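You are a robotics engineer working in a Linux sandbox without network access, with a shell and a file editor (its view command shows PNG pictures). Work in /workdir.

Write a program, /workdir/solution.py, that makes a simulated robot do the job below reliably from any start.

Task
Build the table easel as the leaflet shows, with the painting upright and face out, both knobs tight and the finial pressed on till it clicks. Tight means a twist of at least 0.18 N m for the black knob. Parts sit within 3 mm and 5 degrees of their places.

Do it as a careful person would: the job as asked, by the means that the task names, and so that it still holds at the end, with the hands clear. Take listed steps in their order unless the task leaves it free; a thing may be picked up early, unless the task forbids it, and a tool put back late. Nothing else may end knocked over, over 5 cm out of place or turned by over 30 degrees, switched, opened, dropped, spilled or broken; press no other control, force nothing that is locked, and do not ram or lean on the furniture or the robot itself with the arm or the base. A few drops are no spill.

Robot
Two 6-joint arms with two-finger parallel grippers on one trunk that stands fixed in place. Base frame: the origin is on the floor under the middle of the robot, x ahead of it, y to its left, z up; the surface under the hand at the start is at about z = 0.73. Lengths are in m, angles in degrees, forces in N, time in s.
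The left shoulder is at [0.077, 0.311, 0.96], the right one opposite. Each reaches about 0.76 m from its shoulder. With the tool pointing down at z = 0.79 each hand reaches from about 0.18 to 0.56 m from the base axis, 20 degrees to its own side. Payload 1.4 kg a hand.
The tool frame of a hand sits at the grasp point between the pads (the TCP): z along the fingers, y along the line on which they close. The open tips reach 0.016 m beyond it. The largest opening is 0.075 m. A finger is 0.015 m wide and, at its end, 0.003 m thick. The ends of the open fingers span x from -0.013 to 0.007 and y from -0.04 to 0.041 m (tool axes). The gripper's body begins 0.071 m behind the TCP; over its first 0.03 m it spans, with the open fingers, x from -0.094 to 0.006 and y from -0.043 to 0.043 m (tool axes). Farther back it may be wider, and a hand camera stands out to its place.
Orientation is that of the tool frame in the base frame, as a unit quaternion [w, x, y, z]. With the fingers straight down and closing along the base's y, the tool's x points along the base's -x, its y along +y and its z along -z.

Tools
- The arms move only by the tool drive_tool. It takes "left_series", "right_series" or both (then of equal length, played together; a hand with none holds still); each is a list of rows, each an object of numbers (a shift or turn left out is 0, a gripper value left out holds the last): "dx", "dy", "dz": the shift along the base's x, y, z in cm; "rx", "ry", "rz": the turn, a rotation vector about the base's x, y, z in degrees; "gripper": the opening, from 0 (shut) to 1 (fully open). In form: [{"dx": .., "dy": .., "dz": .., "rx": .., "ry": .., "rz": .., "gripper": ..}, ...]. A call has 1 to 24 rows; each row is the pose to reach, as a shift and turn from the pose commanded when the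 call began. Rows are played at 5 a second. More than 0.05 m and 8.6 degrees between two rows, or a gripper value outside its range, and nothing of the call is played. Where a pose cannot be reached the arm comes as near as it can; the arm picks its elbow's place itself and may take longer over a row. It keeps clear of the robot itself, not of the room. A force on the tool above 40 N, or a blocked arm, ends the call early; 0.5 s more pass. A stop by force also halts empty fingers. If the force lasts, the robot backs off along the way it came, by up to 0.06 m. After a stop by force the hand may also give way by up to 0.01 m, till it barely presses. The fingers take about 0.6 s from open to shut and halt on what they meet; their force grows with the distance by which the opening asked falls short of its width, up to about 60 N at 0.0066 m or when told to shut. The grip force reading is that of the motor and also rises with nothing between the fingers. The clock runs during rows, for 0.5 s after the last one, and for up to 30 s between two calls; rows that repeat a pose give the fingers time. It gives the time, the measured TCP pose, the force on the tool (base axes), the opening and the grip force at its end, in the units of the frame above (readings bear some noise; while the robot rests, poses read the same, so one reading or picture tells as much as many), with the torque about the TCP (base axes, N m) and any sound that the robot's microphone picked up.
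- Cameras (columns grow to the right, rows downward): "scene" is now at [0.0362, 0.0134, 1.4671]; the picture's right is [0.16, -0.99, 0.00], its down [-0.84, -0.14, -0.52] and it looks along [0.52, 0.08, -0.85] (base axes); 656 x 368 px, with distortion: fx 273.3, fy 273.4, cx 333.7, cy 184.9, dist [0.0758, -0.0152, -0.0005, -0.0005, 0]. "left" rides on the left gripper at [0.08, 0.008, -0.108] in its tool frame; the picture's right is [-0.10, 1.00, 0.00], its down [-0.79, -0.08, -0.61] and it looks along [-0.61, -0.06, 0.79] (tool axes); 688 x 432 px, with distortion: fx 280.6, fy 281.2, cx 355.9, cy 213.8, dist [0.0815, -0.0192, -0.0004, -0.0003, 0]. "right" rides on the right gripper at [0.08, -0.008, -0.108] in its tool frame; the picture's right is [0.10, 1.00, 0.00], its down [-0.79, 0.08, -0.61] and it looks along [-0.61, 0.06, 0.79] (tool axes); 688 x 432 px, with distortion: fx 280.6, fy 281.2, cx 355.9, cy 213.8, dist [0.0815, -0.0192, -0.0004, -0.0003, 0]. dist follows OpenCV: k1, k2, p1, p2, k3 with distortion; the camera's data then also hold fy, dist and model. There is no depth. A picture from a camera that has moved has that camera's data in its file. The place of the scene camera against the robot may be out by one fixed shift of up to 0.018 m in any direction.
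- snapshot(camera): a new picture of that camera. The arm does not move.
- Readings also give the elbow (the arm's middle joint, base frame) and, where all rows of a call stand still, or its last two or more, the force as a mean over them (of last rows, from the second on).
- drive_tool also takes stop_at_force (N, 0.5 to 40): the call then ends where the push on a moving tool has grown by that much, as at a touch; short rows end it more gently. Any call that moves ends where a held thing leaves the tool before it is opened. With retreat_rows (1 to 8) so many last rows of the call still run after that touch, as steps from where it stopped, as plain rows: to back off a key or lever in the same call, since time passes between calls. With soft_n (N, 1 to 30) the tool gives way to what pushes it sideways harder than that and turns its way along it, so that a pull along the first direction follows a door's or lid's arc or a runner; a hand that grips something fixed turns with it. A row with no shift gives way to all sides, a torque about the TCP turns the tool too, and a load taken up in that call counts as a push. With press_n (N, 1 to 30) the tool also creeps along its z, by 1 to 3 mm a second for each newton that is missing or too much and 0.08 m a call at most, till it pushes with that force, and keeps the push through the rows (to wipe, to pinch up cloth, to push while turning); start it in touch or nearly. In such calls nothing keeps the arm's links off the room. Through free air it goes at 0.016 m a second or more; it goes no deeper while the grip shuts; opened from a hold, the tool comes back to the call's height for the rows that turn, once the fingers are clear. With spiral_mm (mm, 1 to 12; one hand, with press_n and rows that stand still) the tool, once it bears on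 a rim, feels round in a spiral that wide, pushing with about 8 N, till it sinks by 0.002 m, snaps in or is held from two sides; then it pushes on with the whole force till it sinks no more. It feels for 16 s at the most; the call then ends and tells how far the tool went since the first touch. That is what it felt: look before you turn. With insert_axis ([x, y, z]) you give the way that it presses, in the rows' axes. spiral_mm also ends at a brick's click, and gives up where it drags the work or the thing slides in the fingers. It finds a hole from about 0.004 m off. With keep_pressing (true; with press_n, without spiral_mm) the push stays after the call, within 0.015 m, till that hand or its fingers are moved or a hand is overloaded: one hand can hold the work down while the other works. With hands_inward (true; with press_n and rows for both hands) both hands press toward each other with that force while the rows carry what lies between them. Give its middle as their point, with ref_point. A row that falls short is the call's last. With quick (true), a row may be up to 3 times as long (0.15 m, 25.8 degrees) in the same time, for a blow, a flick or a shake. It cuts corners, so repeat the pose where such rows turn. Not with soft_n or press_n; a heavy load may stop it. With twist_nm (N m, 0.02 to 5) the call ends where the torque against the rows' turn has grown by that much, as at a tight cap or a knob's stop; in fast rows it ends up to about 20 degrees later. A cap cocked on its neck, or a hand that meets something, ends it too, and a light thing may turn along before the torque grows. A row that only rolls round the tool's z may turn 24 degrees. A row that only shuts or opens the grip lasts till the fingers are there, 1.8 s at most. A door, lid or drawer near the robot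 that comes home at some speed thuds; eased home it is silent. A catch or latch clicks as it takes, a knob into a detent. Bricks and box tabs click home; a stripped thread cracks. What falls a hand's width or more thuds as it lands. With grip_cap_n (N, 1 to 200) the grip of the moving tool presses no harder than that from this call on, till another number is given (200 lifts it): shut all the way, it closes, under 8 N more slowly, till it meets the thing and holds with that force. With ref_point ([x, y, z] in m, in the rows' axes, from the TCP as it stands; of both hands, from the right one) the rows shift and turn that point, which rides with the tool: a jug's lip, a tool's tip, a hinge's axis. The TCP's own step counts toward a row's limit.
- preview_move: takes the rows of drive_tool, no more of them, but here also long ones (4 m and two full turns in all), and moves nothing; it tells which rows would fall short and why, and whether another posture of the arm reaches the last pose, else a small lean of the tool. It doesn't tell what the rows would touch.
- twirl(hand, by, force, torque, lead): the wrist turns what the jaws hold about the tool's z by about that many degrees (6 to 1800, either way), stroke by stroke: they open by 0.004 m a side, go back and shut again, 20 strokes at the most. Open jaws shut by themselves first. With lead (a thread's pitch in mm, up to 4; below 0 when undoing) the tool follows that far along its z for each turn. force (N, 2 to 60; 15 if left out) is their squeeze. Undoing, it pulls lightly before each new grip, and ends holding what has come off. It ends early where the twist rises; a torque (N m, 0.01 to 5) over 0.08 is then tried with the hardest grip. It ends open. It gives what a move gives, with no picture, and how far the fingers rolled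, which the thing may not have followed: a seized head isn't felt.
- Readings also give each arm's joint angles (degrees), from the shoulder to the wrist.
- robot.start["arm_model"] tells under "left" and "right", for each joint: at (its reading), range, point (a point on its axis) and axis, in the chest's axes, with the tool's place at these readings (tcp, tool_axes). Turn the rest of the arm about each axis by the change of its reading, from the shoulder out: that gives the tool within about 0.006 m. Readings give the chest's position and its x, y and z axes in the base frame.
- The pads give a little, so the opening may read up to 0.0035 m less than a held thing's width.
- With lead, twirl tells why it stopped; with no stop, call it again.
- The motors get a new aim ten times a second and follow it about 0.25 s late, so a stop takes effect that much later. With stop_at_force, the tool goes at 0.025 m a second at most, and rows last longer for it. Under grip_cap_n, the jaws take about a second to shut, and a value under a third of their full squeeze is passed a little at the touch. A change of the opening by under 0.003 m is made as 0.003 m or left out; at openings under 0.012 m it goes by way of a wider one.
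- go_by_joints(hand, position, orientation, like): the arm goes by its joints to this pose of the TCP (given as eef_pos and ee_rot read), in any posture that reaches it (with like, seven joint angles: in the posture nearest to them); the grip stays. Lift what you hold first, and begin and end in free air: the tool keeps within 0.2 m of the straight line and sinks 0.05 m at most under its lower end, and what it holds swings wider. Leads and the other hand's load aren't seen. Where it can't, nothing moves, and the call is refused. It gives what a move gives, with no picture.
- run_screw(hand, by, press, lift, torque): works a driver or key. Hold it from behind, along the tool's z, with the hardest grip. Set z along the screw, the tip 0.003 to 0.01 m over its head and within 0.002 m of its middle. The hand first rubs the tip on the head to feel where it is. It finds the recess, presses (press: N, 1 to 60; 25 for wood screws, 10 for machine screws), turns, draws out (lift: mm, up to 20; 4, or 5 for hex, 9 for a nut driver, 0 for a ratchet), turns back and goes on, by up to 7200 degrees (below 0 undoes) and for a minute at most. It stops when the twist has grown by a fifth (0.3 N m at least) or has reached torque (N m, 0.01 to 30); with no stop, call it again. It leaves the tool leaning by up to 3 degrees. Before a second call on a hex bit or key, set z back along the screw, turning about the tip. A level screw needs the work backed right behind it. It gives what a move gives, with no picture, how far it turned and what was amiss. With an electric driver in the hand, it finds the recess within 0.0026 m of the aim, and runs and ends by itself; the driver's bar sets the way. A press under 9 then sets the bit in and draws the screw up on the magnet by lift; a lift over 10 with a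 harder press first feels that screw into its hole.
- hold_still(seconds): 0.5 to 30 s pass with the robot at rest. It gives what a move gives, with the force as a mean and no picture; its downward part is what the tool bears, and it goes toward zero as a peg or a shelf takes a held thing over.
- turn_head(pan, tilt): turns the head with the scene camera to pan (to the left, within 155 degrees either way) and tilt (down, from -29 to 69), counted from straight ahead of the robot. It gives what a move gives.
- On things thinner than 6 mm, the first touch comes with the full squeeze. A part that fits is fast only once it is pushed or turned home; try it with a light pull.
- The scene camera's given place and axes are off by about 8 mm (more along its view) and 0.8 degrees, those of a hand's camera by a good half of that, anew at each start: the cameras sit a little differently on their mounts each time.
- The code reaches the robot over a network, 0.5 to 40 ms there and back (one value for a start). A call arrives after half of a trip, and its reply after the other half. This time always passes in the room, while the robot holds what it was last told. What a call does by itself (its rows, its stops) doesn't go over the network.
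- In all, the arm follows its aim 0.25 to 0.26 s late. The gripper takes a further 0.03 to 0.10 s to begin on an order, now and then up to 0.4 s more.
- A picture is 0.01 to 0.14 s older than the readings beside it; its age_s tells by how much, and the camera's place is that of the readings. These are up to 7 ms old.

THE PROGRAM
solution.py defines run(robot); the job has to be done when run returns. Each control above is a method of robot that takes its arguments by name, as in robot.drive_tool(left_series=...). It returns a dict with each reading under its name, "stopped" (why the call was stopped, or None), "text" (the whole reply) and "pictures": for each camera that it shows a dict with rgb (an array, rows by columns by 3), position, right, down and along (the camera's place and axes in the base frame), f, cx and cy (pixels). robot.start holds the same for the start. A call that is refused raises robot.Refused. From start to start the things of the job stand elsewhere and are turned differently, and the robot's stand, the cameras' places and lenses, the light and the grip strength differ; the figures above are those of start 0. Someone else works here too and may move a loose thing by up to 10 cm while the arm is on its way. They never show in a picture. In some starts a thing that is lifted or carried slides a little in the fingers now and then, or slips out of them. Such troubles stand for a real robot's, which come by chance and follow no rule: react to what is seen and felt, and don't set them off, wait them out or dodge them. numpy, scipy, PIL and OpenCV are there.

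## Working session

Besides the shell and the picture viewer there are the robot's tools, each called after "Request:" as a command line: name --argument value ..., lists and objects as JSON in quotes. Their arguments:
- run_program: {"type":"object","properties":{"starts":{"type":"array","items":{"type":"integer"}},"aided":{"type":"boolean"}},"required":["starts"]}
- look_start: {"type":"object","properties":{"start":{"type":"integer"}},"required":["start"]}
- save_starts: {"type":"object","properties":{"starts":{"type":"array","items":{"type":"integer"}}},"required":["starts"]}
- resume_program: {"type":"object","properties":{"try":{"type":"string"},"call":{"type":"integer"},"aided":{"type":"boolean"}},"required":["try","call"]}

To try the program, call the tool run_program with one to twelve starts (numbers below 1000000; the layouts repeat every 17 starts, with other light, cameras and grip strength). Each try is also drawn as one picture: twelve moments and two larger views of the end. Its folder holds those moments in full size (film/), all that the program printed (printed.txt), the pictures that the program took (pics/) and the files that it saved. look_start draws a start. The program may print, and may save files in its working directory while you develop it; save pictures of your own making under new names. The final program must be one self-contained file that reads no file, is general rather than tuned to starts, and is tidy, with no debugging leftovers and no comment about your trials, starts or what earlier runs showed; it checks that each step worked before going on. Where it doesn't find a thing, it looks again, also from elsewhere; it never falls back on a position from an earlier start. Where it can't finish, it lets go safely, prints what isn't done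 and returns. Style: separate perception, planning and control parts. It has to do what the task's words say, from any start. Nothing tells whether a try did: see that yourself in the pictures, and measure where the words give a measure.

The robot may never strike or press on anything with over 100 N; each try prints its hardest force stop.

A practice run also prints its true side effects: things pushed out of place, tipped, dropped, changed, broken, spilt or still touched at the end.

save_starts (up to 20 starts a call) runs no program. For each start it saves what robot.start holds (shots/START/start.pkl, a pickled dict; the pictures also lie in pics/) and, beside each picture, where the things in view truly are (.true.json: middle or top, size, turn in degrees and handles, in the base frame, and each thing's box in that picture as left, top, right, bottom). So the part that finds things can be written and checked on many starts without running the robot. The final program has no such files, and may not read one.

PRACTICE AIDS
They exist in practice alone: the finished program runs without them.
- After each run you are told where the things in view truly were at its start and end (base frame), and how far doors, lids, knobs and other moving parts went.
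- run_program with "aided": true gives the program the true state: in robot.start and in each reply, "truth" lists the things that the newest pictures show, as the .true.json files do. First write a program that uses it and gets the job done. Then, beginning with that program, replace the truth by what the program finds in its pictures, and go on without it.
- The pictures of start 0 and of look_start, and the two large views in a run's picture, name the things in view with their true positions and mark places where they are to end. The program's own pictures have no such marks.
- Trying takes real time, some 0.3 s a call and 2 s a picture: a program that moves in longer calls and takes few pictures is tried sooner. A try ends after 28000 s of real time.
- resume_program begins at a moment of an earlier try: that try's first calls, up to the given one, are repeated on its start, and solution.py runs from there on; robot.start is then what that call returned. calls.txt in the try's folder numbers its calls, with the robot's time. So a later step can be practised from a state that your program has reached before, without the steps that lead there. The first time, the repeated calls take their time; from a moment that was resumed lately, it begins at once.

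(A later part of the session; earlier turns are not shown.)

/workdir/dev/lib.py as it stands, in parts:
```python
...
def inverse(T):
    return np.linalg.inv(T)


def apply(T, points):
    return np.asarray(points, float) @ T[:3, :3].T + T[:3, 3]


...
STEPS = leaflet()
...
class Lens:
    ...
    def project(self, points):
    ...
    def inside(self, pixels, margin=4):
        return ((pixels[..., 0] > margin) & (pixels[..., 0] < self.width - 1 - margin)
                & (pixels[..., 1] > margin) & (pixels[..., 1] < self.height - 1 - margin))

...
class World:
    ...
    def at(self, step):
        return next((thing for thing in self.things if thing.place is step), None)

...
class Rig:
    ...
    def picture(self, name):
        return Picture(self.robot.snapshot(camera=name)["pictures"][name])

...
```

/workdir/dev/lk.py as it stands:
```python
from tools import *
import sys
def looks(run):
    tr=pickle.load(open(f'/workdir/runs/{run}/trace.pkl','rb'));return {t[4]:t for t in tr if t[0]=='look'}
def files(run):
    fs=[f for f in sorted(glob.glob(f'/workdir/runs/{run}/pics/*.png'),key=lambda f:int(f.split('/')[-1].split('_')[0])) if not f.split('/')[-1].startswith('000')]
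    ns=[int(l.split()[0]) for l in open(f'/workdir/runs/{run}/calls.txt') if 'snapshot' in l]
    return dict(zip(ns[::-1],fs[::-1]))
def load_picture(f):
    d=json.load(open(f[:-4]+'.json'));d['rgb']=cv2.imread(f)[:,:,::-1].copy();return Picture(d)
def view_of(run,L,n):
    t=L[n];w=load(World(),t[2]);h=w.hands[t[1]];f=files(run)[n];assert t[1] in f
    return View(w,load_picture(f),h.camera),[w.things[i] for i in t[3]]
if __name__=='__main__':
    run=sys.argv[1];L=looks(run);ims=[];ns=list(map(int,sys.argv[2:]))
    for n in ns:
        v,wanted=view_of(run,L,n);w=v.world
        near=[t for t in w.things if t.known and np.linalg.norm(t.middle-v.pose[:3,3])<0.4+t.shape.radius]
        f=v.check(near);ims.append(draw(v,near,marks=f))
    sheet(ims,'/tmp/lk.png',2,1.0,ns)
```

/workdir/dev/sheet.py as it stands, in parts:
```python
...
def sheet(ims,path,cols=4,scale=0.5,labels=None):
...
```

```bash
cd /workdir/runs; for s in 97 98; do echo == $s; awk '/STEP left collar/{f=1} /STEP left knob/{f=0} f' 041_start$s/log.txt | grep -v outlook | cut -c1-210 | head -64; done
```

```text
== 97
1071.1 STEP left collar
1071.1   head #580 20.0 [0.87]
1071.1  route collar 2.6 right goal [ 6. -6. 13.] [-0.56  0.56 -0.61] [-0.71 -0.71 -0.  ] [0.494, -0.029, 0.98]
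1082.2   look right #584 6 bad: [] [('collar', 0.93, '[-0.1 0.7 -0.4|0.3 0.6 -1.3]')]
1084.2   look right #586 6 bad: [] [('collar', 0.92, '[-0.4 -0.5 -0.2|0.0 0.2 1.7]')]
1087.9   reach [-1.2 0.3 0.3|-0.2 -0.0 0.1]
1088.8   grip 0.0175 0.02 54.5
1091.0   look right #591 5 bad: [] [('collar', 0.85, '[-0.2 0.3 0.3|0.3 0.3 -0.0]')]
1091.0  route collar 0.3 right goal [ 5. -5. 14.] [-0.56  0.56 -0.62] [-0.71 -0.71  0.  ] [0.494, -0.029, 0.98]
1091.0 CHECKPOINT 591 holding left collar
1097.3   move to 29.0: height 29.1 off [[-0.9, 0.7, -0.0]] rot [ 0.1  0.  -0.1] sd 1.47 F [0.2, -0.4, 4.3] base [420.   1.] -168
1097.3   look right #594 4 bad: [] [('collar', 0.85, '[-0.2 -0.2 -0.0|-0.2 0.3 0.0]'), ('upright', 0.83, '[0.5 -0.2 -0.5|0.0 -0.1 0.1]')]
1097.3   seen height 29.5 off [[-1.4, 0.7, -0.0]] rot [-0.1  0.4 -0.1] sd 1.04 F [0.2, -0.4, 4.3] base [420.   1.] -168
1101.6   look left #596 3 bad: [] [('collar', 0.8, '[-0.4 -0.3 -0.9|-0.0 -0.1 0.0]'), ('upright', 0.69, '[0.1 -0.5 -0.8|-0.1 -0.1 0.0]')]
1101.6   seen height 29.5 off [[-1.7, 0.5, -0.0]] rot [-0.1  0.3 -0.1] sd 0.33 F [0.6, -1.5, 3.2] base [420.   1.] -168
1103.5   move to 23.0: height 22.2 off [[0.7, -1.1, 0.0]] rot [-0.   0.2  0.2] sd 0.52 F [2.4, -1.1, 3.6] base [420.   1.] -168
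1105.4   move to 10.0: height 10.7 off [[-0.3, 0.3, -0.0]] rot [ 0.1  0.2 -0.2] sd 0.65 F [1.1, -1.4, 3.3] base [420.   1.] -168
1105.4   look right #599 5 bad: [] [('collar', 0.83, '[-0.1 0.0 0.1|0.0 0.0 -0.0]'), ('upright', 0.81, '[0.1 0.5 -0.2|0.0 -0.0 -0.1]')]
1105.4   look left #600 3 bad: [] [('collar', 0.88, '[-0.2 0.3 0.9|-0.1 0.3 -0.0]'), ('upright', 0.65, '[-0.4 0.8 0.8|0.1 0.1 -0.1]')]
1105.4   seen height 11.2 off [[-0.5, -0.2, 0.0]] rot [-0.   0.5 -0.1] sd 0.31 F [1.1, -1.4, 3.3] base [420.   0.] -168
1107.4   move to -2.0: height 0.0 off [[-1.3, -1.0, 0.0]] rot [-0.   0.2  0.1] sd 0.53 F [1.8, -0.6, 4.3] base [420.   0.] -168
1107.4   look right #602 6 bad: [] [('collar', 0.85, '[-0.0 -0.0 -0.2|-0.0 0.0 -0.0]'), ('upright', 0.79, '[0.1 -0.5 -0.1|-0.0 -0.1 0.3]')]
1107.4   look left #603 2 bad: [] [('collar', 0.79, '[-0.0 0.2 0.4|-0.1 0.2 -0.0]'), ('upright', None, '[-0.2 0.2 0.2|0.0 0.0 -0.0]')]
1107.4   seen height 0.1 off [[-1.1, -0.5, 0.0]] rot [-0.1  0.5 -0.2] sd 0.37 F [1.8, -0.6, 4.3] base [421.   0.] -168
1110.9   look right #606 6 bad: [] [('collar', 0.89, '[-0.7 0.3 0.1|0.1 -0.1 -0.0]')]
1110.9   look left #607 3 bad: [] [('collar', 0.84, '[-0.2 0.0 0.1|-0.0 0.0 -0.0]')]
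1110.9   placed [-0.8 1.2 0.6|-0.3 -0.0 0.2] [-0.78 -0.19  0.2 ]
1110.9 CHECKPOINT 607 left collar
1110.9 STEP right collar
1110.9   head #608 20.0 [0.86]
1110.9  route collar 2.6 right goal [-1.  5. 15.] [ 0.16 -0.59 -0.79] [ 0.97  0.26 -0.  ] [0.365, -0.057, 0.98]
1120.4   look right #612 10 bad: [] [('collar', 0.92, '[-0.0 0.1 0.1|0.0 0.0 -0.0]')]
1122.5   look right #614 10 bad: [] [('collar', 0.93, '[-0.1 -0.3 0.2|-0.0 0.1 -0.0]')]
1126.0   reach [0.6 0.9 0.0|-0.2 0.3 -0.0]
1126.9   grip 0.0186 0.02 53.7
1129.0   look right #619 9 bad: [] [('collar', 0.91, '[0.1 -0.2 0.2|-0.4 -0.1 0.0]')]
1129.0  route collar 0.4 right goal [-2.  6. 14.] [ 0.15 -0.58 -0.8 ] [ 0.97  0.26 -0.  ] [0.365, -0.057, 0.98]
1129.0 CHECKPOINT 619 holding right collar
1135.2   move to 29.0: height 28.2 off [[-0.2, 0.8, -0.0]] rot [-0.   0.1 -0.1] sd 1.34 F [1.2, 0.0, 3.6] base [421.   0.] -168
1135.2   look right #622 10 bad: [] [('collar', 0.94, '[-0.0 -0.1 -0.1|0.2 -0.3 0.0]'), ('upright', 0.86, '[0.0 0.8 -0.4|0.1 -0.0 -0.0]')]
1135.2   seen height 28.5 off [[-0.2, 0.5, -0.0]] rot [ 0.  -0.1 -0. ] sd 0.94 F [1.2, 0.0, 3.6] base [421.   1.] -168
1139.7   look left #624 10 bad: [] [('collar', 0.87, '[-0.7 0.0 0.4|0.1 0.1 0.0]'), ('upright', 0.82, '[-0.4 0.6 0.6|0.1 -0.0 0.0]')]
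1139.7   seen height 28.3 off [[-0.6, 0.3, -0.0]] rot [ 0.  -0.1 -0. ] sd 0.29 F [0.6, -0.6, 3.3] base [421.   0.] -168
1141.6   move to 23.0: height 25.3 off [[-0.8, -0.3, 0.0]] rot [-0.1  0.1  0. ] sd 0.43 F [5.8, 1.6, 3.5] base [421.   0.] -168
1143.8   move to 10.0: height 9.1 off [[-0.6, 1.0, -0.0]] rot [ 0.1 -0.1 -0.1] sd 0.59 F [0.2, -2.3, 2.9] base [421.   0.] -168
1143.8   look right #627 12 bad: [] [('collar', 0.89, '[-0.2 -0.1 0.0|-0.1 0.2 0.0]'), ('upright', 0.79, '[0.0 0.4 -0.3|0.0 -0.1 0.3]')]
1143.8   look left #628 10 bad: [] [('collar', 0.91, '[0.7 0.8 -0.6|0.3 0.1 -0.5]'), ('upright', 0.8, '[0.4 0.1 -0.3|-0.0 -0.0 -0.2]')]
1143.8   seen height 9.0 off [[-0.2, 1.3, -0.0]] rot [ 0.2  0.3 -0.6] sd 1.09 F [0.2, -2.3, 2.9] base [421.   0.] -168
1146.0   move to -2.0: height -0.1 off [[-0.8, -1.3, 0.0]] rot [-0.3  0.6  0.1] sd 1.18 F [0.5, 0.1, 5.4] base [421.   0.] -168
1146.0   look right #630 12 bad: [] [('collar', 0.85, '[-0.2 -0.1 0.3|-0.1 0.2 -0.1]'), ('upright', 0.69, '[-0.2 -0.3 0.0|0.0 0.0 -0.1]')]
1146.0   look left #631 10 bad: [] [('collar', 0.85, '[0.0 0.1 0.1|0.0 0.0 -0.1]'), ('upright', 0.63, '[-0.3 -0.1 -0.1|0.0 0.0 -0.1]')]
1146.0   seen height 0.4 off [[-0.7, -0.7, 0.0]] rot [-0.3  0.8  0. ] sd 0.35 F [0.5, 0.1, 5.4] base [421.   1.] -168
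1149.5   look right #634 11 bad: ['base'] [('collar', 0.87, '[-0.1 -0.0 -0.2|0.0 -0.1 0.1]')]
1149.5   look left #635 10 bad: [] [('collar', 0.78, '[0.7 0.3 0.2|0.0 0.0 -0.0]')]
1149.5   placed [0.6 1.3 0.6|-0.3 -0.0 -0.1] [0.31 0.02 0.27]
1149.5 CHECKPOINT 635 right collar
1154.9   look right #637 8 bad: ['peg'] [('peg', 0.0, '[0.1 -0.4 -0.4|0.1 -0.1 0.1]'), ('upright', 0.64, '[0.0 -0.3 0.4|0.0 0.1 0.1]')]
1154.9   seen height 1.1 off [[0.1, -0.0, -0.6]] rot [-0.1  0.5 -0. ] sd 1.88 F [6.5, -2.1, 1.0] base [421.   1.] -168
1157.4   look right #639 10 bad: [] [('peg', 0.67, '[-0.3 -0.8 0.3|0.3 -0.1 0.1]'), ('upright', 0.7, '[-0.3 0.2 0.3|0.0 0.1 0.0]')]
1157.4   seen height 0.9 off [[0.1, 0.0, -0.0]] rot [0.2 0.5 0. ] sd 0.59 F [6.0, -2.7, 1.2] base [421.   1.] -168
1164.1   look right #642 11 bad: [] [('peg', 0.61, '[0.7 0.6 -0.1|-0.1 -0.0 -0.1]'), ('upright', 0.83, '[0.8 -0.1 -0.6|-0.1 -0.1 0.0]')]
1164.1   seen height 0.9 off [[0.1, 0.0, -0.0]] rot [0.2 0.5 0. ] sd 0.59 F [5.6, -2.5, 1.1] base [421.   1.] -168
1167.8   look left #644 10 bad: ['peg', 'mast'] [('peg', 0.0, '[-0.6 -1.3 0.1|0.1 0.0 0.3]'), ('upright', 0.61, '[-0.9 0.1 1.3|0.1 0.3 -0.0]')]
1167.8   seen height 0.9 off [[0.1, -0.0, -0.0]] rot [0.2 0.5 0. ] sd 0.59 F [-5.2, 0.4, 4.6] base [421.   1.] -168
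== 98
 944.3 STEP left collar
 944.3   head #506 9.0 [0.]
 944.3  route collar 2.5 right goal [ 7. -2. 14.] [-0.68  0.18 -0.71] [-0.26 -0.97 -0.  ] [0.468, -0.074, 0.98]
 956.3   look right #510 4 bad: [] [('collar', 0.9, '[-0.3 0.6 0.4|0.1 0.1 0.6]')]
 958.2   look right #512 4 bad: [] [('collar', 0.9, '[-0.3 0.3 -0.0|0.1 0.2 -0.4]')]
 961.9   reach [-0.4 -0.3 -0.1|0.1 0.1 -0.0]
 962.9   grip 0.0181 0.02 55.9
 965.0   look right #517 4 bad: [] [('collar', 0.91, '[0.2 -0.2 -0.2|-0.1 0.1 0.1]')]
 965.0  route collar 0.3 right goal [ 6. -2. 15.] [-0.68  0.18 -0.71] [-0.26 -0.97 -0.  ] [0.468, -0.074, 0.98]
 965.0 CHECKPOINT 517 holding left collar
 970.9   move to 29.0: height 29.0 off [[-1.0, 0.4, -0.0]] rot [ 0.   0.1 -0.1] sd 1.35 F [1.7, -0.8, 3.9] base [402. -30.] -180
 970.9   look right #520 4 bad: [] [('collar', 0.88, '[-0.2 -0.1 -0.1|0.1 -0.1 0.0]'), ('upright', 0.9, '[0.5 -0.3 -0.3|-0.0 -0.1 0.0]')]
 970.9   seen height 29.2 off [[-1.4, 0.7, -0.0]] rot [ 0.1  0.1 -0.2] sd 0.90 F [1.7, -0.8, 3.9] base [402. -30.] -180
 975.8   look left #522 4 bad: [] [('collar', 0.95, '[0.8 0.4 1.0|0.2 -0.0 -0.1]'), ('upright', 0.9, '[-0.1 0.6 0.9|0.1 0.1 -0.1]')]
 975.8   seen height 29.3 off [[-1.1, 0.8, -0.0]] rot [ 0.2  0.1 -0.2] sd 0.29 F [1.9, -0.4, 3.6] base [402. -30.] -180
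 977.7   move to 23.0: height 25.1 off [[-0.4, 0.0, -0.0]] rot [ 0.   0.1 -0. ] sd 0.46 F [1.4, -0.8, 3.4] base [402. -30.] -180
 979.8   move to 10.0: height 10.6 off [[-1.5, 0.6, -0.0]] rot [-0.2  0.1 -0.3] sd 0.63 F [1.2, -2.0, 3.7] base [402. -30.] -180
 979.8   look right #525 4 bad: [] [('collar', 0.86, '[-0.0 0.0 -0.0|0.1 -0.1 0.0]'), ('upright', 0.77, '[-0.3 0.8 0.0|0.0 0.0 -0.1]')]
 979.8   look left #526 4 bad: [] [('collar', 0.87, '[0.2 -0.0 -0.2|0.1 -0.1 0.0]'), ('upright', 0.82, '[0.1 -0.2 -0.2|-0.0 -0.0 0.0]')]
 979.8   seen height 10.5 off [[-1.2, 0.1, 0.0]] rot [-0.1 -0.1 -0.1] sd 0.30 F [1.2, -2.0, 3.7] base [402. -30.] -180
 981.9   move to -2.0: height 0.0 off [[-1.3, -0.1, 0.0]] rot [ 0.1  0.4 -0.1] sd 0.56 F [1.6, -2.0, 4.4] base [402. -30.] -180
 981.9   look right #528 5 bad: ['holder'] [('collar', 0.83, '[-0.1 0.0 -0.0|0.1 -0.2 -0.0]'), ('upright', 0.74, '[0.2 0.3 -0.1|0.0 -0.0 -0.0]')]
 981.9   look left #529 4 bad: [] [('collar', 0.8, '[0.0 -0.1 -0.1|0.0 -0.0 0.0]'), ('upright', 0.79, '[-0.1 -0.2 -0.1|-0.0 0.0 0.0]')]
 981.9   seen height 0.2 off [[-1.4, -0.1, 0.0]] rot [ 0.2  0.2 -0.1] sd 0.32 F [1.6, -2.0, 4.4] base [402. -30.] -180
 985.5   look right #532 4 bad: [] [('collar', 0.83, '[-1.0 0.3 -0.1|0.1 -0.1 -0.0]')]
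 985.5   look left #533 4 bad: [] [('collar', 0.9, '[-0.2 -0.2 -0.2|-0.0 -0.1 0.0]')]
 985.5   placed [-1.1 1.2 0.3|-0.3 -0.1 -0.0] [-1.22 -0.04  0.02]
 985.5 CHECKPOINT 533 left collar
 985.5 STEP right collar
 985.5   head #534 23.0 [0.83]
 985.5  route collar 2.6 right goal [-4.  1. 16.] [ 0.48 -0.13 -0.87] [ 0.26  0.97 -0.  ] [0.336, -0.075, 0.98]
 996.3   look right #538 4 bad: [] [('collar', 0.91, '[-0.0 -0.1 -0.1|-0.0 -0.1 -0.0]')]
 998.3   look right #540 4 bad: [] [('collar', 0.92, '[0.1 -0.3 0.1|-0.1 -0.2 0.1]')]
1002.0   reach [-0.6 -1.0 -0.1|0.2 0.1 -0.3]
1002.9   grip 0.0174 0.02 56.2
1005.0   look right #545 4 bad: [] [('collar', 0.85, '[0.1 -0.0 -0.1|0.0 -0.0 0.0]')]
1005.0  route collar 0.3 right goal [-3.  1. 16.] [ 0.48 -0.13 -0.87] [ 0.26  0.97 -0.  ] [0.336, -0.075, 0.98]
1005.0 CHECKPOINT 545 holding right collar
1013.6   move to 29.0: height 28.3 off [[0.8, 0.4, -0.0]] rot [0.1 0.1 0.2] sd 1.33 F [0.6, -2.4, 2.5] base [402. -30.] -180
1013.6   look right #549 10 bad: [] [('collar', 0.85, '[-0.2 -0.2 -0.1|-0.2 0.1 0.0]'), ('upright', 0.86, '[0.3 0.4 -0.6|0.1 -0.0 -0.1]')]
1013.6   seen height 28.8 off [[0.6, 0.1, -0.0]] rot [-0.2  0.2  0.3] sd 0.90 F [0.6, -2.4, 2.5] base [402. -30.] -180
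1017.8   look left #551 11 bad: [] [('collar', 0.88, '[0.4 0.3 0.6|0.1 0.0 -0.1]'), ('upright', 0.85, '[0.3 0.7 0.6|0.1 0.0 -0.1]')]
1017.8   seen height 28.8 off [[0.6, 0.2, -0.0]] rot [-0.1  0.3  0.3] sd 0.26 F [1.1, -2.1, 2.2] base [402. -30.] -180
1019.8   move to 23.0: height 24.6 off [[-0.9, 1.2, -0.0]] rot [-0.1  0.5 -0.6] sd 0.46 F [1.8, -1.4, 3.5] base [402. -30.] -180
1021.9   move to 10.0: height 11.3 off [[-0.4, -0.6, 0.0]] rot [-0.2  0.   0. ] sd 0.59 F [2.0, -0.8, 3.5] base [402. -30.] -180
1021.9   look right #554 12 bad: ['base'] [('collar', 0.83, '[-0.1 -0.1 -0.1|-0.0 0.0 0.0]'), ('upright', 0.78, '[-0.2 -0.1 -0.1|0.0 0.1 0.1]')]
1021.9   look left #555 11 bad: [] [('collar', 0.91, '[-0.2 -0.1 0.1|-0.1 0.1 0.0]'), ('upright', 0.83, '[-0.2 0.1 0.1|0.0 -0.0 0.1]')]
1021.9   seen height 11.3 off [[-0.5, -0.6, 0.0]] rot [-0.4  0.1 -0.1] sd 0.27 F [2.0, -0.8, 3.5] base [402. -30.] -180
1024.2   move to -2.0: height 0.1 off [[-1.4, -0.6, 0.0]] rot [-0.   0.2 -0.3] sd 0.51 F [1.8, -2.2, 5.4] base [402. -30.] -180
1024.2   look right #557 12 bad: ['base'] [('collar', 0.79, '[-0.0 0.0 -0.1|0.1 -0.1 -0.0]'), ('upright', 0.8, '[-0.8 0.1 -0.1|0.1 0.1 -0.3]')]
1024.2   seen height 0.1 off [[-0.9, -0.4, 0.0]] rot [0. 0. 0.] sd 0.61 F [1.8, -2.2, 5.4] base [402. -30.] 180
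1028.0   look right #560 11 bad: ['base'] [('collar', 0.85, '[-0.3 0.7 -1.0|0.1 -0.1 0.1]')]
1028.0   look left #561 11 bad: [] [('collar', 0.88, '[0.7 0.8 0.6|-0.0 -0.0 0.1]')]
1028.0   placed [0.2 1.9 0.5|-0.3 -0.0 -0.0] [0.14 0.69 0.24]
1028.0 CHECKPOINT 561 right collar
1035.0   look right #564 6 bad: [] [('peg', 0.69, '[-0.5 -0.4 0.6|0.3 -0.1 0.0]'), ('upright', 0.68, '[-0.3 0.3 -0.1|0.0 0.0 0.0]')]
1035.0   seen height -0.6 off [[-0.2, 0.0, 0.1]] rot [0.3 0.1 0.1] sd 0.59 F [7.8, -2.1, 1.3] base [402. -30.] -180
1041.7   look right #567 10 bad: [] [('peg', 0.53, '[0.3 -0.0 0.3|-0.0 -0.0 -0.0]'), ('upright', 0.82, '[0.3 0.3 0.0|-0.0 -0.0 0.0]')]
1041.7   seen height -0.6 off [[-0.2, 0.0, 0.1]] rot [0.3 0.1 0.1] sd 0.59 F [7.1, -1.9, 2.2] base [402. -30.] -180
1041.7 LOOK AT left peg True False [-0.11  0.03  0.61]
1050.9   look right #570 8 bad: ['peg'] [('peg', 0.0, '[-0.2 -0.4 0.1|-0.1 0.0 0.0]'), ('upright', 0.85, '[-0.3 0.1 0.4|-0.1 0.0 -0.0]')]
1050.9   seen height 0.5 off [[0.0, -0.0, -0.3]] rot [ 0.4 -0.  -0. ] sd 1.96 F [6.2, -1.3, 1.0] base [402. -30.] -180
1054.0   look right #572 7 bad: [] [('peg', 0.7, '[0.1 0.1 0.1|-0.0 -0.0 -0.0]'), ('upright', 0.66, '[0.1 0.1 -0.1|-0.0 -0.0 0.0]')]
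1054.0   seen height 0.5 off [[0.1, -0.0, -0.3]] rot [ 0.4 -0.  -0. ] sd 1.96 F [7.7, -1.7, 1.3] base [402. -30.] -180
```

View /workdir/runs/041_start97/film.png

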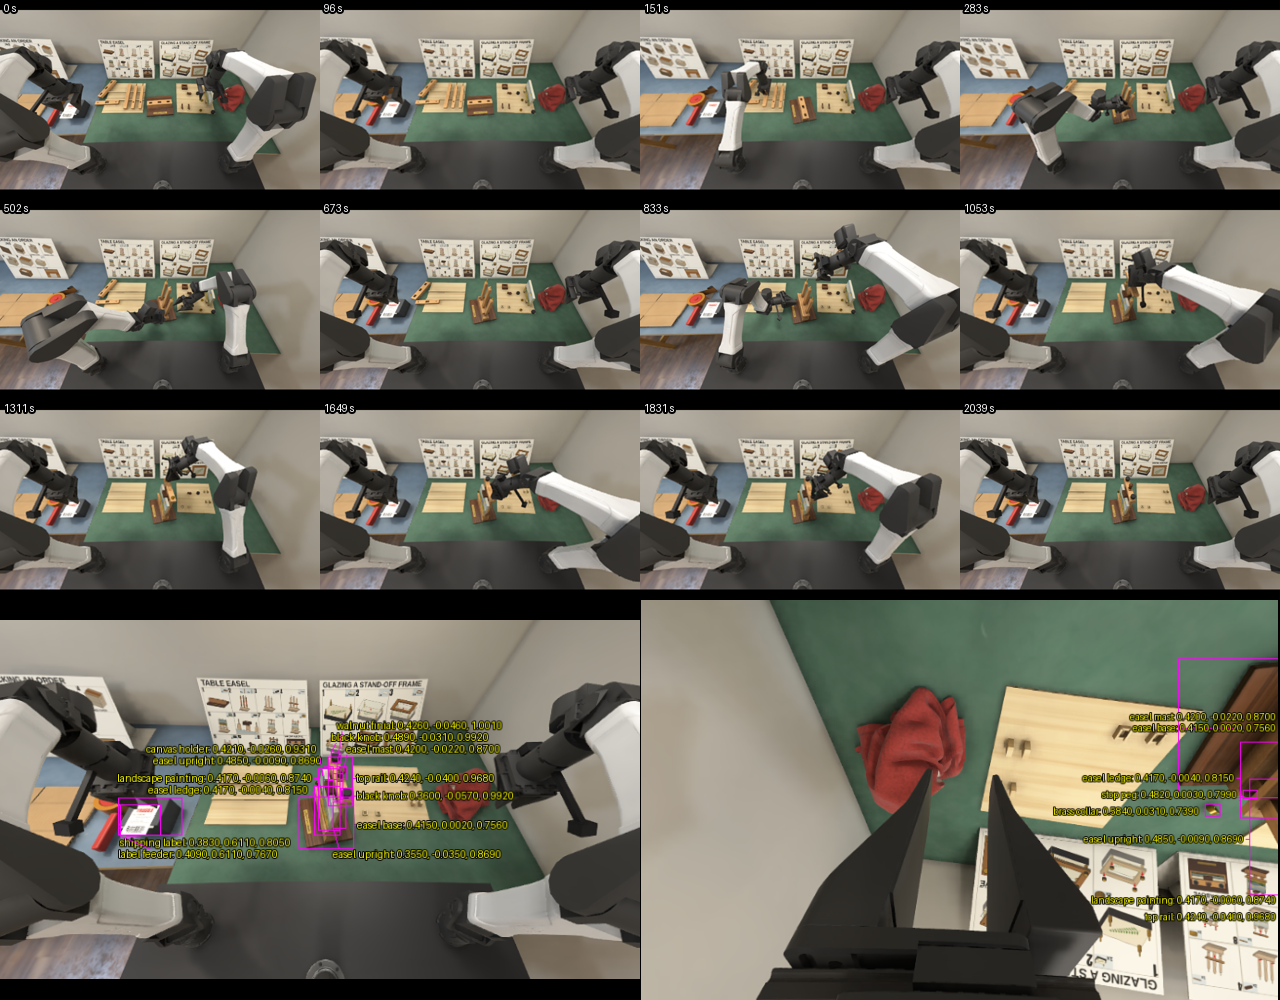

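```bash
cd /workdir/runs; for s in 97 98; do echo == $s; grep -n "bad: \[[^]]*collar" 041_start$s/log.txt | awk -F'[ :]+' '$2>980' | cut -c1-130 | head -12; grep -E "STEP|CHECKPOINT" 041_start$s/log.txt | awk '$1>940' | tr '\n' ';'; echo; grep FINAL 041_start$s/log.txt | grep -E "collar|knob"; done
```

```text
== 97
831:1537.9   look right #777 9 bad: ['collar'] [('knob', 0.93, '[0.2 -1.1 -0.3|-0.2 0.1 -0.1]')]
867:1590.2   look right #804 8 bad: ['collar'] [('knob', 0.86, '[0.0 -0.2 -0.0|-0.4 -0.0 -0.0]'), ('upright', 0.8, '[0.4 -0.5 -0.2
870:1595.6   look left #806 13 bad: ['collar'] [('knob', 0.81, '[0.3 0.2 -0.2|0.3 -0.1 -0.1]'), ('upright', 0.75, '[0.5 -0.1 -0.6|
874:1599.5   look right #809 9 bad: ['collar'] [('knob', 0.82, '[-0.0 -0.2 -0.0|-0.4 0.0 -0.0]'), ('upright', 0.76, '[0.2 -0.7 -0.
875:1599.5   look left #810 13 bad: ['collar'] [('knob', 0.8, '[-0.3 -0.0 -0.3|0.2 0.1 0.0]'), ('upright', 0.81, '[-0.5 -0.2 -0.4|
878:1607.0   look right #813 12 bad: ['collar'] [('knob', 0.95, '[-0.0 -0.0 -0.0|-0.2 0.0 -0.0]'), ('upright', 0.84, '[0.2 -0.1 -0
881:1612.2   look left #815 10 bad: ['collar'] [('knob', 0.89, '[-1.0 0.3 -0.2|0.1 -0.1 -0.1]'), ('upright', 0.71, '[1.1 -0.2 -0.1
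883:1615.7   look right #818 12 bad: ['collar'] [('knob', 0.95, '[-0.7 -0.2 -0.1|0.2 -0.0 -0.1]')]
884:1615.7   look left #819 10 bad: ['collar'] [('knob', 0.97, '[-0.2 0.3 -0.2|-0.1 0.1 0.1]')]
903:1674.4   look right #837 9 bad: ['collar'] [('knob', 0.92, '[0.3 -0.3 -0.1|-0.3 -0.1 0.1]'), ('upright', 0.73, '[0.8 -0.1 -0.3
917:1719.0   look right #850 9 bad: ['collar'] [('knob', 0.92, '[-0.0 -0.1 -0.2|-0.1 0.0 -0.0]'), ('upright', 0.72, '[-0.1 -0.0 -0
952:1831.4   look right #885 9 bad: ['collar'] [('knob', 0.93, '[0.2 0.6 -0.2|-0.2 -0.1 0.4]'), ('upright', 0.82, '[0.2 0.4 -0.2|0
 970.0 CHECKPOINT 516 holder; 970.0 STEP rail; 998.3 STEP rail;1041.7 CHECKPOINT 560 holding rail;1071.1 CHECKPOINT 579 rail;1071.1 STEP left collar;1091.0 CHECKPOINT 591 holding left collar;1110.9 CHECKPOINT 607 left collar;1110.9 STEP right collar;1129.0 CHECKPOINT 619 holding right collar;1149.5 CHECKPOINT 635 right collar;1179.1 STEP left knob;1218.0 CHECKPOINT 668 holding left knob;1247.3 CHECKPOINT 686 threaded;1542.0 CHECKPOINT 779 left knob;1565.3 STEP right knob;1583.0 CHECKPOINT 801 holding right knob;1615.7 CHECKPOINT 819 threaded;1902.2 CHECKPOINT 912 right knob;1919.8 STEP finial;1942.3 CHECKPOINT 934 holding finial;1977.3 CHECKPOINT 960 finial;2039.2 CHECKPOINT 984 end;
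2039.2 FINAL left collar [-0.5 1.7 0.5|-0.3 -0.1 0.3] [-0.43  0.35  0.47]
2039.2 FINAL right collar [0.4 1.2 0.5|-0.4 -0.3 -0.1] [0.09 0.81 0.38]
2039.2 FINAL left knob [-0.1 1.3 0.6|-1.0 0.3 0.1] [0.05 0.01 0.57]
2039.2 FINAL right knob [0.1 0.6 0.6|-0.8 0.5 0.2] [-0.19  0.32  0.5 ]
== 98
751:1430.9   look right #714 8 bad: ['holder', 'collar'] [('knob', 0.95, '[2.4 1.0 -0.3|0.0 0.3 -1.3]')]
800:1519.8   look right #754 8 bad: ['collar'] [('knob', 0.77, '[0.0 -0.3 -0.1|-0.2 -0.0 -0.0]'), ('upright', 0.82, '[0.5 -0.4 -0.
803:1527.2   look left #757 8 bad: ['collar'] [('knob', 0.86, '[0.5 0.4 0.8|0.3 0.2 -0.1]'), ('upright', 0.86, '[0.6 0.6 0.8|0.1 -
807:1531.2   look right #760 7 bad: ['collar'] [('knob', 0.83, '[-0.0 -0.2 -0.0|-0.2 0.0 -0.0]'), ('upright', 0.67, '[-1.6 -2.6 0.
808:1531.2   look left #761 8 bad: ['collar'] [('knob', 0.8, '[-0.2 -0.1 0.3|0.1 0.1 0.0]'), ('upright', 0.88, '[-0.3 -0.8 -0.2|-0
811:1539.0   look right #764 12 bad: ['collar'] [('knob', 0.91, '[-0.0 0.0 -0.2|0.4 0.2 -0.0]'), ('upright', 0.81, '[1.3 1.3 -0.2|
812:1539.0   look left #765 8 bad: ['collar'] [('knob', 0.89, '[0.1 0.1 0.0|-0.1 -0.1 0.0]'), ('upright', 0.86, '[-0.4 0.2 -0.0|0.
818:1551.7   look right #771 7 bad: ['collar', 'holder'] [('knob', 0.84, '[-0.0 -0.2 0.1|-0.4 -0.1 -0.0]'), ('upright', 0.77, '[0.
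819:1551.7   look left #772 8 bad: ['collar'] [('knob', 0.84, '[0.4 -0.2 0.1|0.3 0.1 0.0]'), ('upright', 0.79, '[0.5 -0.5 -0.0|0.0
822:1559.7   look right #775 12 bad: ['collar'] [('knob', 0.88, '[0.1 -0.0 -0.1|0.2 0.1 0.0]'), ('upright', 0.83, '[0.8 0.8 -0.2|-
823:1559.7   look left #776 8 bad: ['collar', 'ledge'] [('knob', 0.88, '[0.1 0.2 0.0|0.2 -0.0 0.0]'), ('upright', 0.91, '[-0.5 -0.
826:1569.8   look left #779 13 bad: ['collar'] [('knob', 0.9, '[0.1 -0.1 0.2|0.4 -0.0 0.0]'), ('upright', 0.84, '[-0.4 -0.1 0.1|-0
 944.3 CHECKPOINT 505 rail; 944.3 STEP left collar; 965.0 CHECKPOINT 517 holding left collar; 985.5 CHECKPOINT 533 left collar; 985.5 STEP right collar;1005.0 CHECKPOINT 545 holding right collar;1028.0 CHECKPOINT 561 right collar;1057.0 STEP left knob;1097.7 CHECKPOINT 595 holding left knob;1161.6 CHECKPOINT 629 threaded;1435.8 CHECKPOINT 716 left knob;1478.1 STEP right knob;1509.7 CHECKPOINT 750 holding right knob;1573.0 CHECKPOINT 783 threaded;1871.4 CHECKPOINT 899 right knob;1915.8 STEP right peg;1951.4 CHECKPOINT 942 right peg;1951.4 STEP finial;1975.9 CHECKPOINT 956 holding finial;2025.0 CHECKPOINT 989 finial;2039.9 STEP left peg;2085.5 CHECKPOINT 1028 left peg;2116.4 CHECKPOINT 1039 end;
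2116.4 FINAL left collar [0.8 1.6 0.3|-0.7 0.2 -0.1] [1.1  0.13 0.21]
2116.4 FINAL right collar [0.4 1.8 0.4|-0.4 -0.3 -0.0] [0.42 1.15 0.42]
2116.4 FINAL left knob [-0.4 1.7 0.5|-0.4 0.3 -0.6] [-0.06  0.17  0.42]
2116.4 FINAL right knob [-0.0 1.2 0.7|-0.4 -0.2 -0.6] [0.02 0.53 0.73]
```

```bash
cd /workdir/dev; awk '$1>1179 && $1<1545' ../runs/041_start97/log.txt | grep -v -E "outlook|seen h|stroke" | cut -c1-135 | head -60; cat > t2.py <<'E'
from lk import *
run=sys.argv[1];L=looks(run);ims=[];ns=[];a,b=map(int,sys.argv[2:4])
for n in [n for n in L if a<=n<=b]:
    v,wanted=view_of(run,L,n);w=v.world;t=w.at(next(s for s in STEPS if s.name==sys.argv[4]))
    c=apply(inverse(v.pose),t.middle);p=v.picture.project(c[None])[0]
    if c[2]<0.03 or not v.picture.inside(p[None],-20)[0]: continue
    r=max(20,3.5*t.shape.radius/c[2]*280);k=110/r
    im=cv2.warpAffine(v.picture.rgb[:,:,::-1].copy(),np.array([[-k,0,110+k*p[0]],[0,-k,110+k*p[1]]]),(220,220),flags=cv2.INTER_CUBIC);im=np.clip(255*(im/255.)**0.7,0,255).astype(np.uint8)
    ims.append(im);ns.append(n)
sheet(ims[:24],'/tmp/lk.png',6,1.0,ns)
E
python t2.py 041_start97 660 820 "right collar"
```

```text
1179.1   look right #649 10 bad: [] [('peg', 0.7, '[-0.5 -0.5 -0.2|-0.2 -0.0 0.0]'), ('upright', 0.87, '[-0.5 -0.1 0.5|-0.1 0.0 -0.0]')
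1179.1 LOOK AT right peg True False [-0.08 -0.09 -0.13]
1179.1 STEP left knob
1179.1   head #650 20.0 [0.83]
1185.1   look right #652 3 bad: [] [('knob', 0.97, '[0.5 -0.0 0.5|-0.0 -0.1 0.1]')]
1185.1   examine knob 9.1
1185.1   leads knob [3.6]
1190.4   look right #654 2 bad: [] [('knob', 0.87, '[0.9 0.3 0.1|0.0 -0.3 -0.1]')]
1190.4   examine knob 10.2
1190.4   leads knob [1.]
1197.8   look right #657 5 bad: [] [('knob', 0.73, '[0.4 0.4 -0.2|-0.3 0.1 -0.1]')]
1197.8   examine knob 9.6
1197.8   leads knob [2.6]
1197.8  route knob 3.5 right goal [-0. -8. 18.] [ 0.    0.79 -0.61] [-1.  0. -0.] [0.494, -0.029, 0.984]
1209.6   look right #661 2 bad: [] [('knob', 0.85, '[-0.6 -0.4 -0.3|-0.1 0.0 0.2]')]
1211.5   look right #663 2 bad: [] [('knob', 0.84, '[0.2 0.3 0.3|0.1 0.0 0.0]')]
1215.0   reach [0.9 0.1 -0.1|-0.1 0.3 -0.3]
1215.9   grip 0.0262 0.028 53.7
1218.0   look right #668 2 bad: [] [('knob', 0.84, '[0.0 0.3 0.1|1.1 -0.1 -0.0]')]
1218.0  route knob 1.9 right goal [-0. -9. 18.] [-0.    0.78 -0.63] [-1. -0.  0.] [0.494, -0.029, 0.984]
1218.0 CHECKPOINT 668 holding left knob
1228.4   move to 20.0: height 19.6 off [[0.3, -1.0, 0.0]] rot [ 0.2 -0.3 -0.4] sd 1.37 F [16.1, 0.5, 4.0] base [421.   1.] -168
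1228.4   look right #672 10 bad: [] [('knob', 0.92, '[0.1 0.1 0.0|0.0 0.0 0.0]'), ('upright', 0.76, '[1.0 -1.0 -0.5|-0.1 -0.1 0.1]')]
1233.5   look left #674 9 bad: [] [('knob', 0.82, '[0.5 -0.5 0.7|-0.1 0.0 -0.1]'), ('upright', 0.78, '[0.4 0.5 0.9|0.0 0.1 -0.1]')]
1235.4   move to 14.0: height 13.5 off [[0.6, -1.5, 0.0]] rot [-0.2 -0.1  0.1] sd 0.61 F [15.3, 0.6, 2.9] base [420.   1.] -168
1237.3   move to 4.0: height 6.3 off [[0.5, 0.9, -0.0]] rot [-0.  -0.3 -0.3] sd 0.68 F [15.3, 0.1, 3.4] base [420.   1.] -168
1237.3   look right #677 10 bad: [] [('knob', 0.84, '[0.1 0.2 -0.3|0.1 0.1 0.0]'), ('upright', 0.83, '[0.1 0.1 -0.2|-0.0 0.0 -0.0]')]
1237.3   look left #678 9 bad: [] [('knob', 0.81, '[0.1 -0.7 -0.6|-0.8 -0.0 0.0]'), ('upright', 0.76, '[0.4 -0.3 -0.5|-0.1 -0.0 -0.0]')
1243.8   look right #681 6 bad: [] [('knob', 0.92, '[0.1 -0.0 0.0|0.0 -0.0 0.0]'), ('upright', 0.85, '[-0.4 -0.3 -0.4|-0.0 -0.0 0.2]')]
1243.8   look left #682 9 bad: [] [('knob', 0.89, '[0.4 -0.1 -0.2|0.3 -0.1 0.0]'), ('upright', 0.61, '[-0.1 -0.2 -0.2|-0.0 -0.1 0.1]')]
1247.3   look right #685 7 bad: [] [('knob', 0.93, '[-0.1 0.0 0.6|0.2 0.1 0.0]')]
1247.3   look left #686 9 bad: [] [('knob', 0.9, '[-0.5 0.5 -0.4|0.1 0.1 0.0]')]
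1247.3   placed [-0.5 1.5 6.2|-0.1 0.3 0.2] [-0.48 -0.01  5.79]
1247.3 CHECKPOINT 686 threaded
1247.3 spins [-352.5 -480. ] right tilt 45.00000000000001 [ 1.83  6.83 10.83]
1257.9   look right #690 6 bad: [] [('knob', 0.92, '[0.4 -0.0 -0.6|0.0 0.0 0.0]'), ('upright', 0.75, '[0.7 0.5 -0.7|0.1 -0.1 0.0]')]
1299.7   look right #702 10 bad: [] [('knob', 0.9, '[0.2 0.2 -0.2|-0.2 0.0 -0.2]'), ('upright', 0.84, '[0.2 -0.0 -0.2|-0.0 0.0 -0.2]')]
1372.9   look right #721 10 bad: [] [('knob', 0.9, '[0.8 0.1 -0.2|-0.2 -0.0 -0.4]'), ('upright', 0.87, '[0.8 0.2 -0.2|0.0 -0.0 -0.5]')]
1439.2   look right #743 10 bad: [] [('knob', 0.91, '[0.4 0.4 -0.2|-0.3 -0.1 -0.0]'), ('upright', 0.81, '[0.5 0.5 -0.2|0.0 0.0 -0.1]')]
1505.3   look right #765 10 bad: [] [('knob', 0.94, '[0.3 -0.0 -0.5|-0.2 -0.2 0.1]'), ('upright', 0.83, '[0.9 0.3 -0.5|0.1 -0.1 0.0]')]
1520.3   SOUND ['heard: thud']
1537.9   look right #777 9 bad: ['collar'] [('knob', 0.93, '[0.2 -1.1 -0.3|-0.2 0.1 -0.1]')]
1542.0   look left #779 9 bad: [] [('knob', 0.88, '[-0.4 0.5 1.6|0.3 0.1 -0.0]'), ('upright', 0.73, '[-1.1 0.9 1.5|0.1 0.1 -0.0]')]
1542.0 CHECKPOINT 779 left knob
```

View /tmp/lk.png

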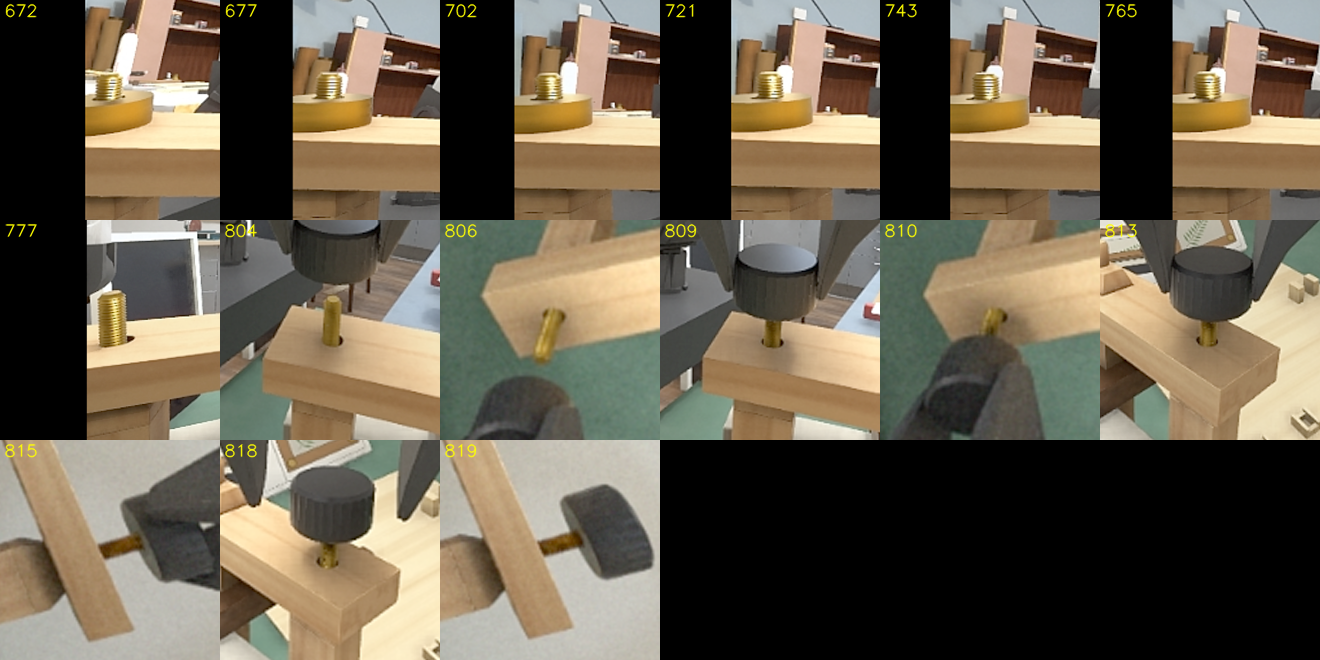

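```bash
cd /workdir/runs; awk '$1>1484 && $1<1540' 041_start97/log.txt | grep -v -E "outlook|look" | cut -c1-150; echo; grep SOUND 041_start98/log.txt; awk '$1>1385 && $1<1432' 041_start98/log.txt | grep -v -E "outlook|look" | cut -c1-150; grep -c "thud" 03[6-9]*/log.txt 04*/log.txt | tr '\n' ' '
```

```text
1487.0   stroke -21 [0.6 2.3 0.7|-0.0 -0.1 0.2] T 0.15 0.027
1489.7   stroke -21 [-0.3 1.7 0.5|0.2 -0.3 0.4] T 0.09 0.027
1492.4   stroke -21 [-0.4 1.3 1.2|0.3 -0.1 0.4] T 0.16 0.027
1495.2   stroke -21 [0.3 0.7 1.0|0.4 -0.1 0.8] T 0.20 0.027
1497.9   stroke -21 [0.4 1.1 1.0|0.3 -0.1 1.2] T 0.19 0.027
1500.6   stroke -21 [1.1 1.2 0.9|0.5 0.1 0.9] T 0.14 0.027
1505.3   stroke 126 [-0.0 1.2 0.0|0.1 -0.1 -0.0] T -0.07 0.04
1505.3   seen height 0.7 off [[-0.6, -0.1, 0.0]] rot [-0.8  0.3  0.1] sd 0.61 F [-15.0, -0.9, -4.0] base [421.   0.] -169
1509.4   stroke -21 [0.2 1.2 0.8|0.0 -0.2 0.3] T 0.13 0.0267
1512.2   stroke -21 [0.2 1.8 0.6|0.0 -0.4 0.6] T 0.15 0.0267
1514.9   stroke -21 [0.2 1.3 0.9|0.0 -0.1 0.6] T 0.17 0.0267
1517.6   stroke -21 [0.6 0.4 0.8|0.3 -0.2 0.8] T 0.16 0.0267
1520.3   SOUND ['heard: thud']
1520.3   stroke -21 [0.8 0.8 0.3|0.4 -0.4 0.8] T 0.18 0.0267
1523.1   stroke -21 [1.3 1.1 0.3|0.5 -0.1 0.9] T 0.24 0.0267
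1527.8   stroke 126 [-0.4 3.3 -0.6|0.1 -0.1 -0.1] T -0.07 0.0397
1532.1   stroke -21 [1.3 1.5 0.8|-0.1 0.3 1.5] T 0.37 0.0267
1533.8   stroke -2 [1.0 1.2 0.2|0.1 0.2 1.6] T 0.47 0.0267
1537.9   seen height 0.1 off [[-0.3, -0.7, 0.0]] rot [-0.9  0.3  0.1] sd 0.58 F [0.0, 1.0, -4.4] base [420.   1.] -169

1423.1   SOUND ['heard: thud']
2011.1   SOUND ['heard: snap']
1386.4   stroke -23 [-1.7 0.1 -1.6|0.2 -0.1 0.4] T 0.14 0.0262
1389.1   stroke -23 [-0.7 -0.3 -1.8|0.0 -0.1 0.3] T 0.12 0.0262
1394.5   stroke 142 [0.6 1.6 -2.4|-0.2 -0.1 -0.3] T -0.09 0.0403
1398.0   stroke -23 [0.1 1.9 -1.7|-0.1 -0.0 0.4] T 0.14 0.0264
1400.8   stroke -23 [-0.5 1.5 -1.7|0.2 0.1 0.5] T 0.12 0.0264
1403.5   stroke -23 [-0.8 1.7 -1.5|0.0 0.3 0.3] T 0.20 0.0264
1406.3   stroke -23 [-1.1 0.9 -1.7|0.1 0.2 0.2] T 0.15 0.0264
1409.1   stroke -23 [-1.1 -0.0 -1.7|0.3 0.2 0.3] T 0.15 0.0264
1411.9   stroke -23 [-1.1 -0.2 -1.8|0.3 0.2 0.2] T 0.12 0.0264
1417.2   stroke 142 [-0.3 1.9 -1.7|-0.2 -0.2 0.0] T -0.10 0.0403
1420.4   stroke -23 [0.8 1.3 -1.2|-0.2 0.0 0.8] T 0.14 0.0267
1423.1   SOUND ['heard: thud']
1423.1   stroke -23 [0.6 1.6 -1.6|-0.0 0.1 0.9] T 0.19 0.0262
1425.9   stroke -23 [0.5 1.3 -1.4|0.2 0.5 1.9] T 0.48 0.0262
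1427.6   stroke -2 [0.4 1.3 -1.9|0.3 0.5 2.0] T 0.48 0.0262
1430.9   seen height 0.3 off [[-0.1, 0.5, -0.0]] rot [-0.7  0.2  0.6] sd 0.60 F [5.1, 3.3, 0.8] base [402. -30.] 179
036_start82/log.txt:0 037_start82/log.txt:0 037_start83/log.txt:0 038_start84/log.txt:0 038_start85/log.txt:0 038_start86/log.txt:0 038_start87/log.txt:0 039_start95/log.txt:0 040_start88/log.txt:0 040_start89/log.txt:0 040_start90/log.txt:0 040_start91/log.txt:0 041_start96/log.txt:0 041_start97/log.txt:1 041_start98/log.txt:1 041_start99/log.txt:0 
```

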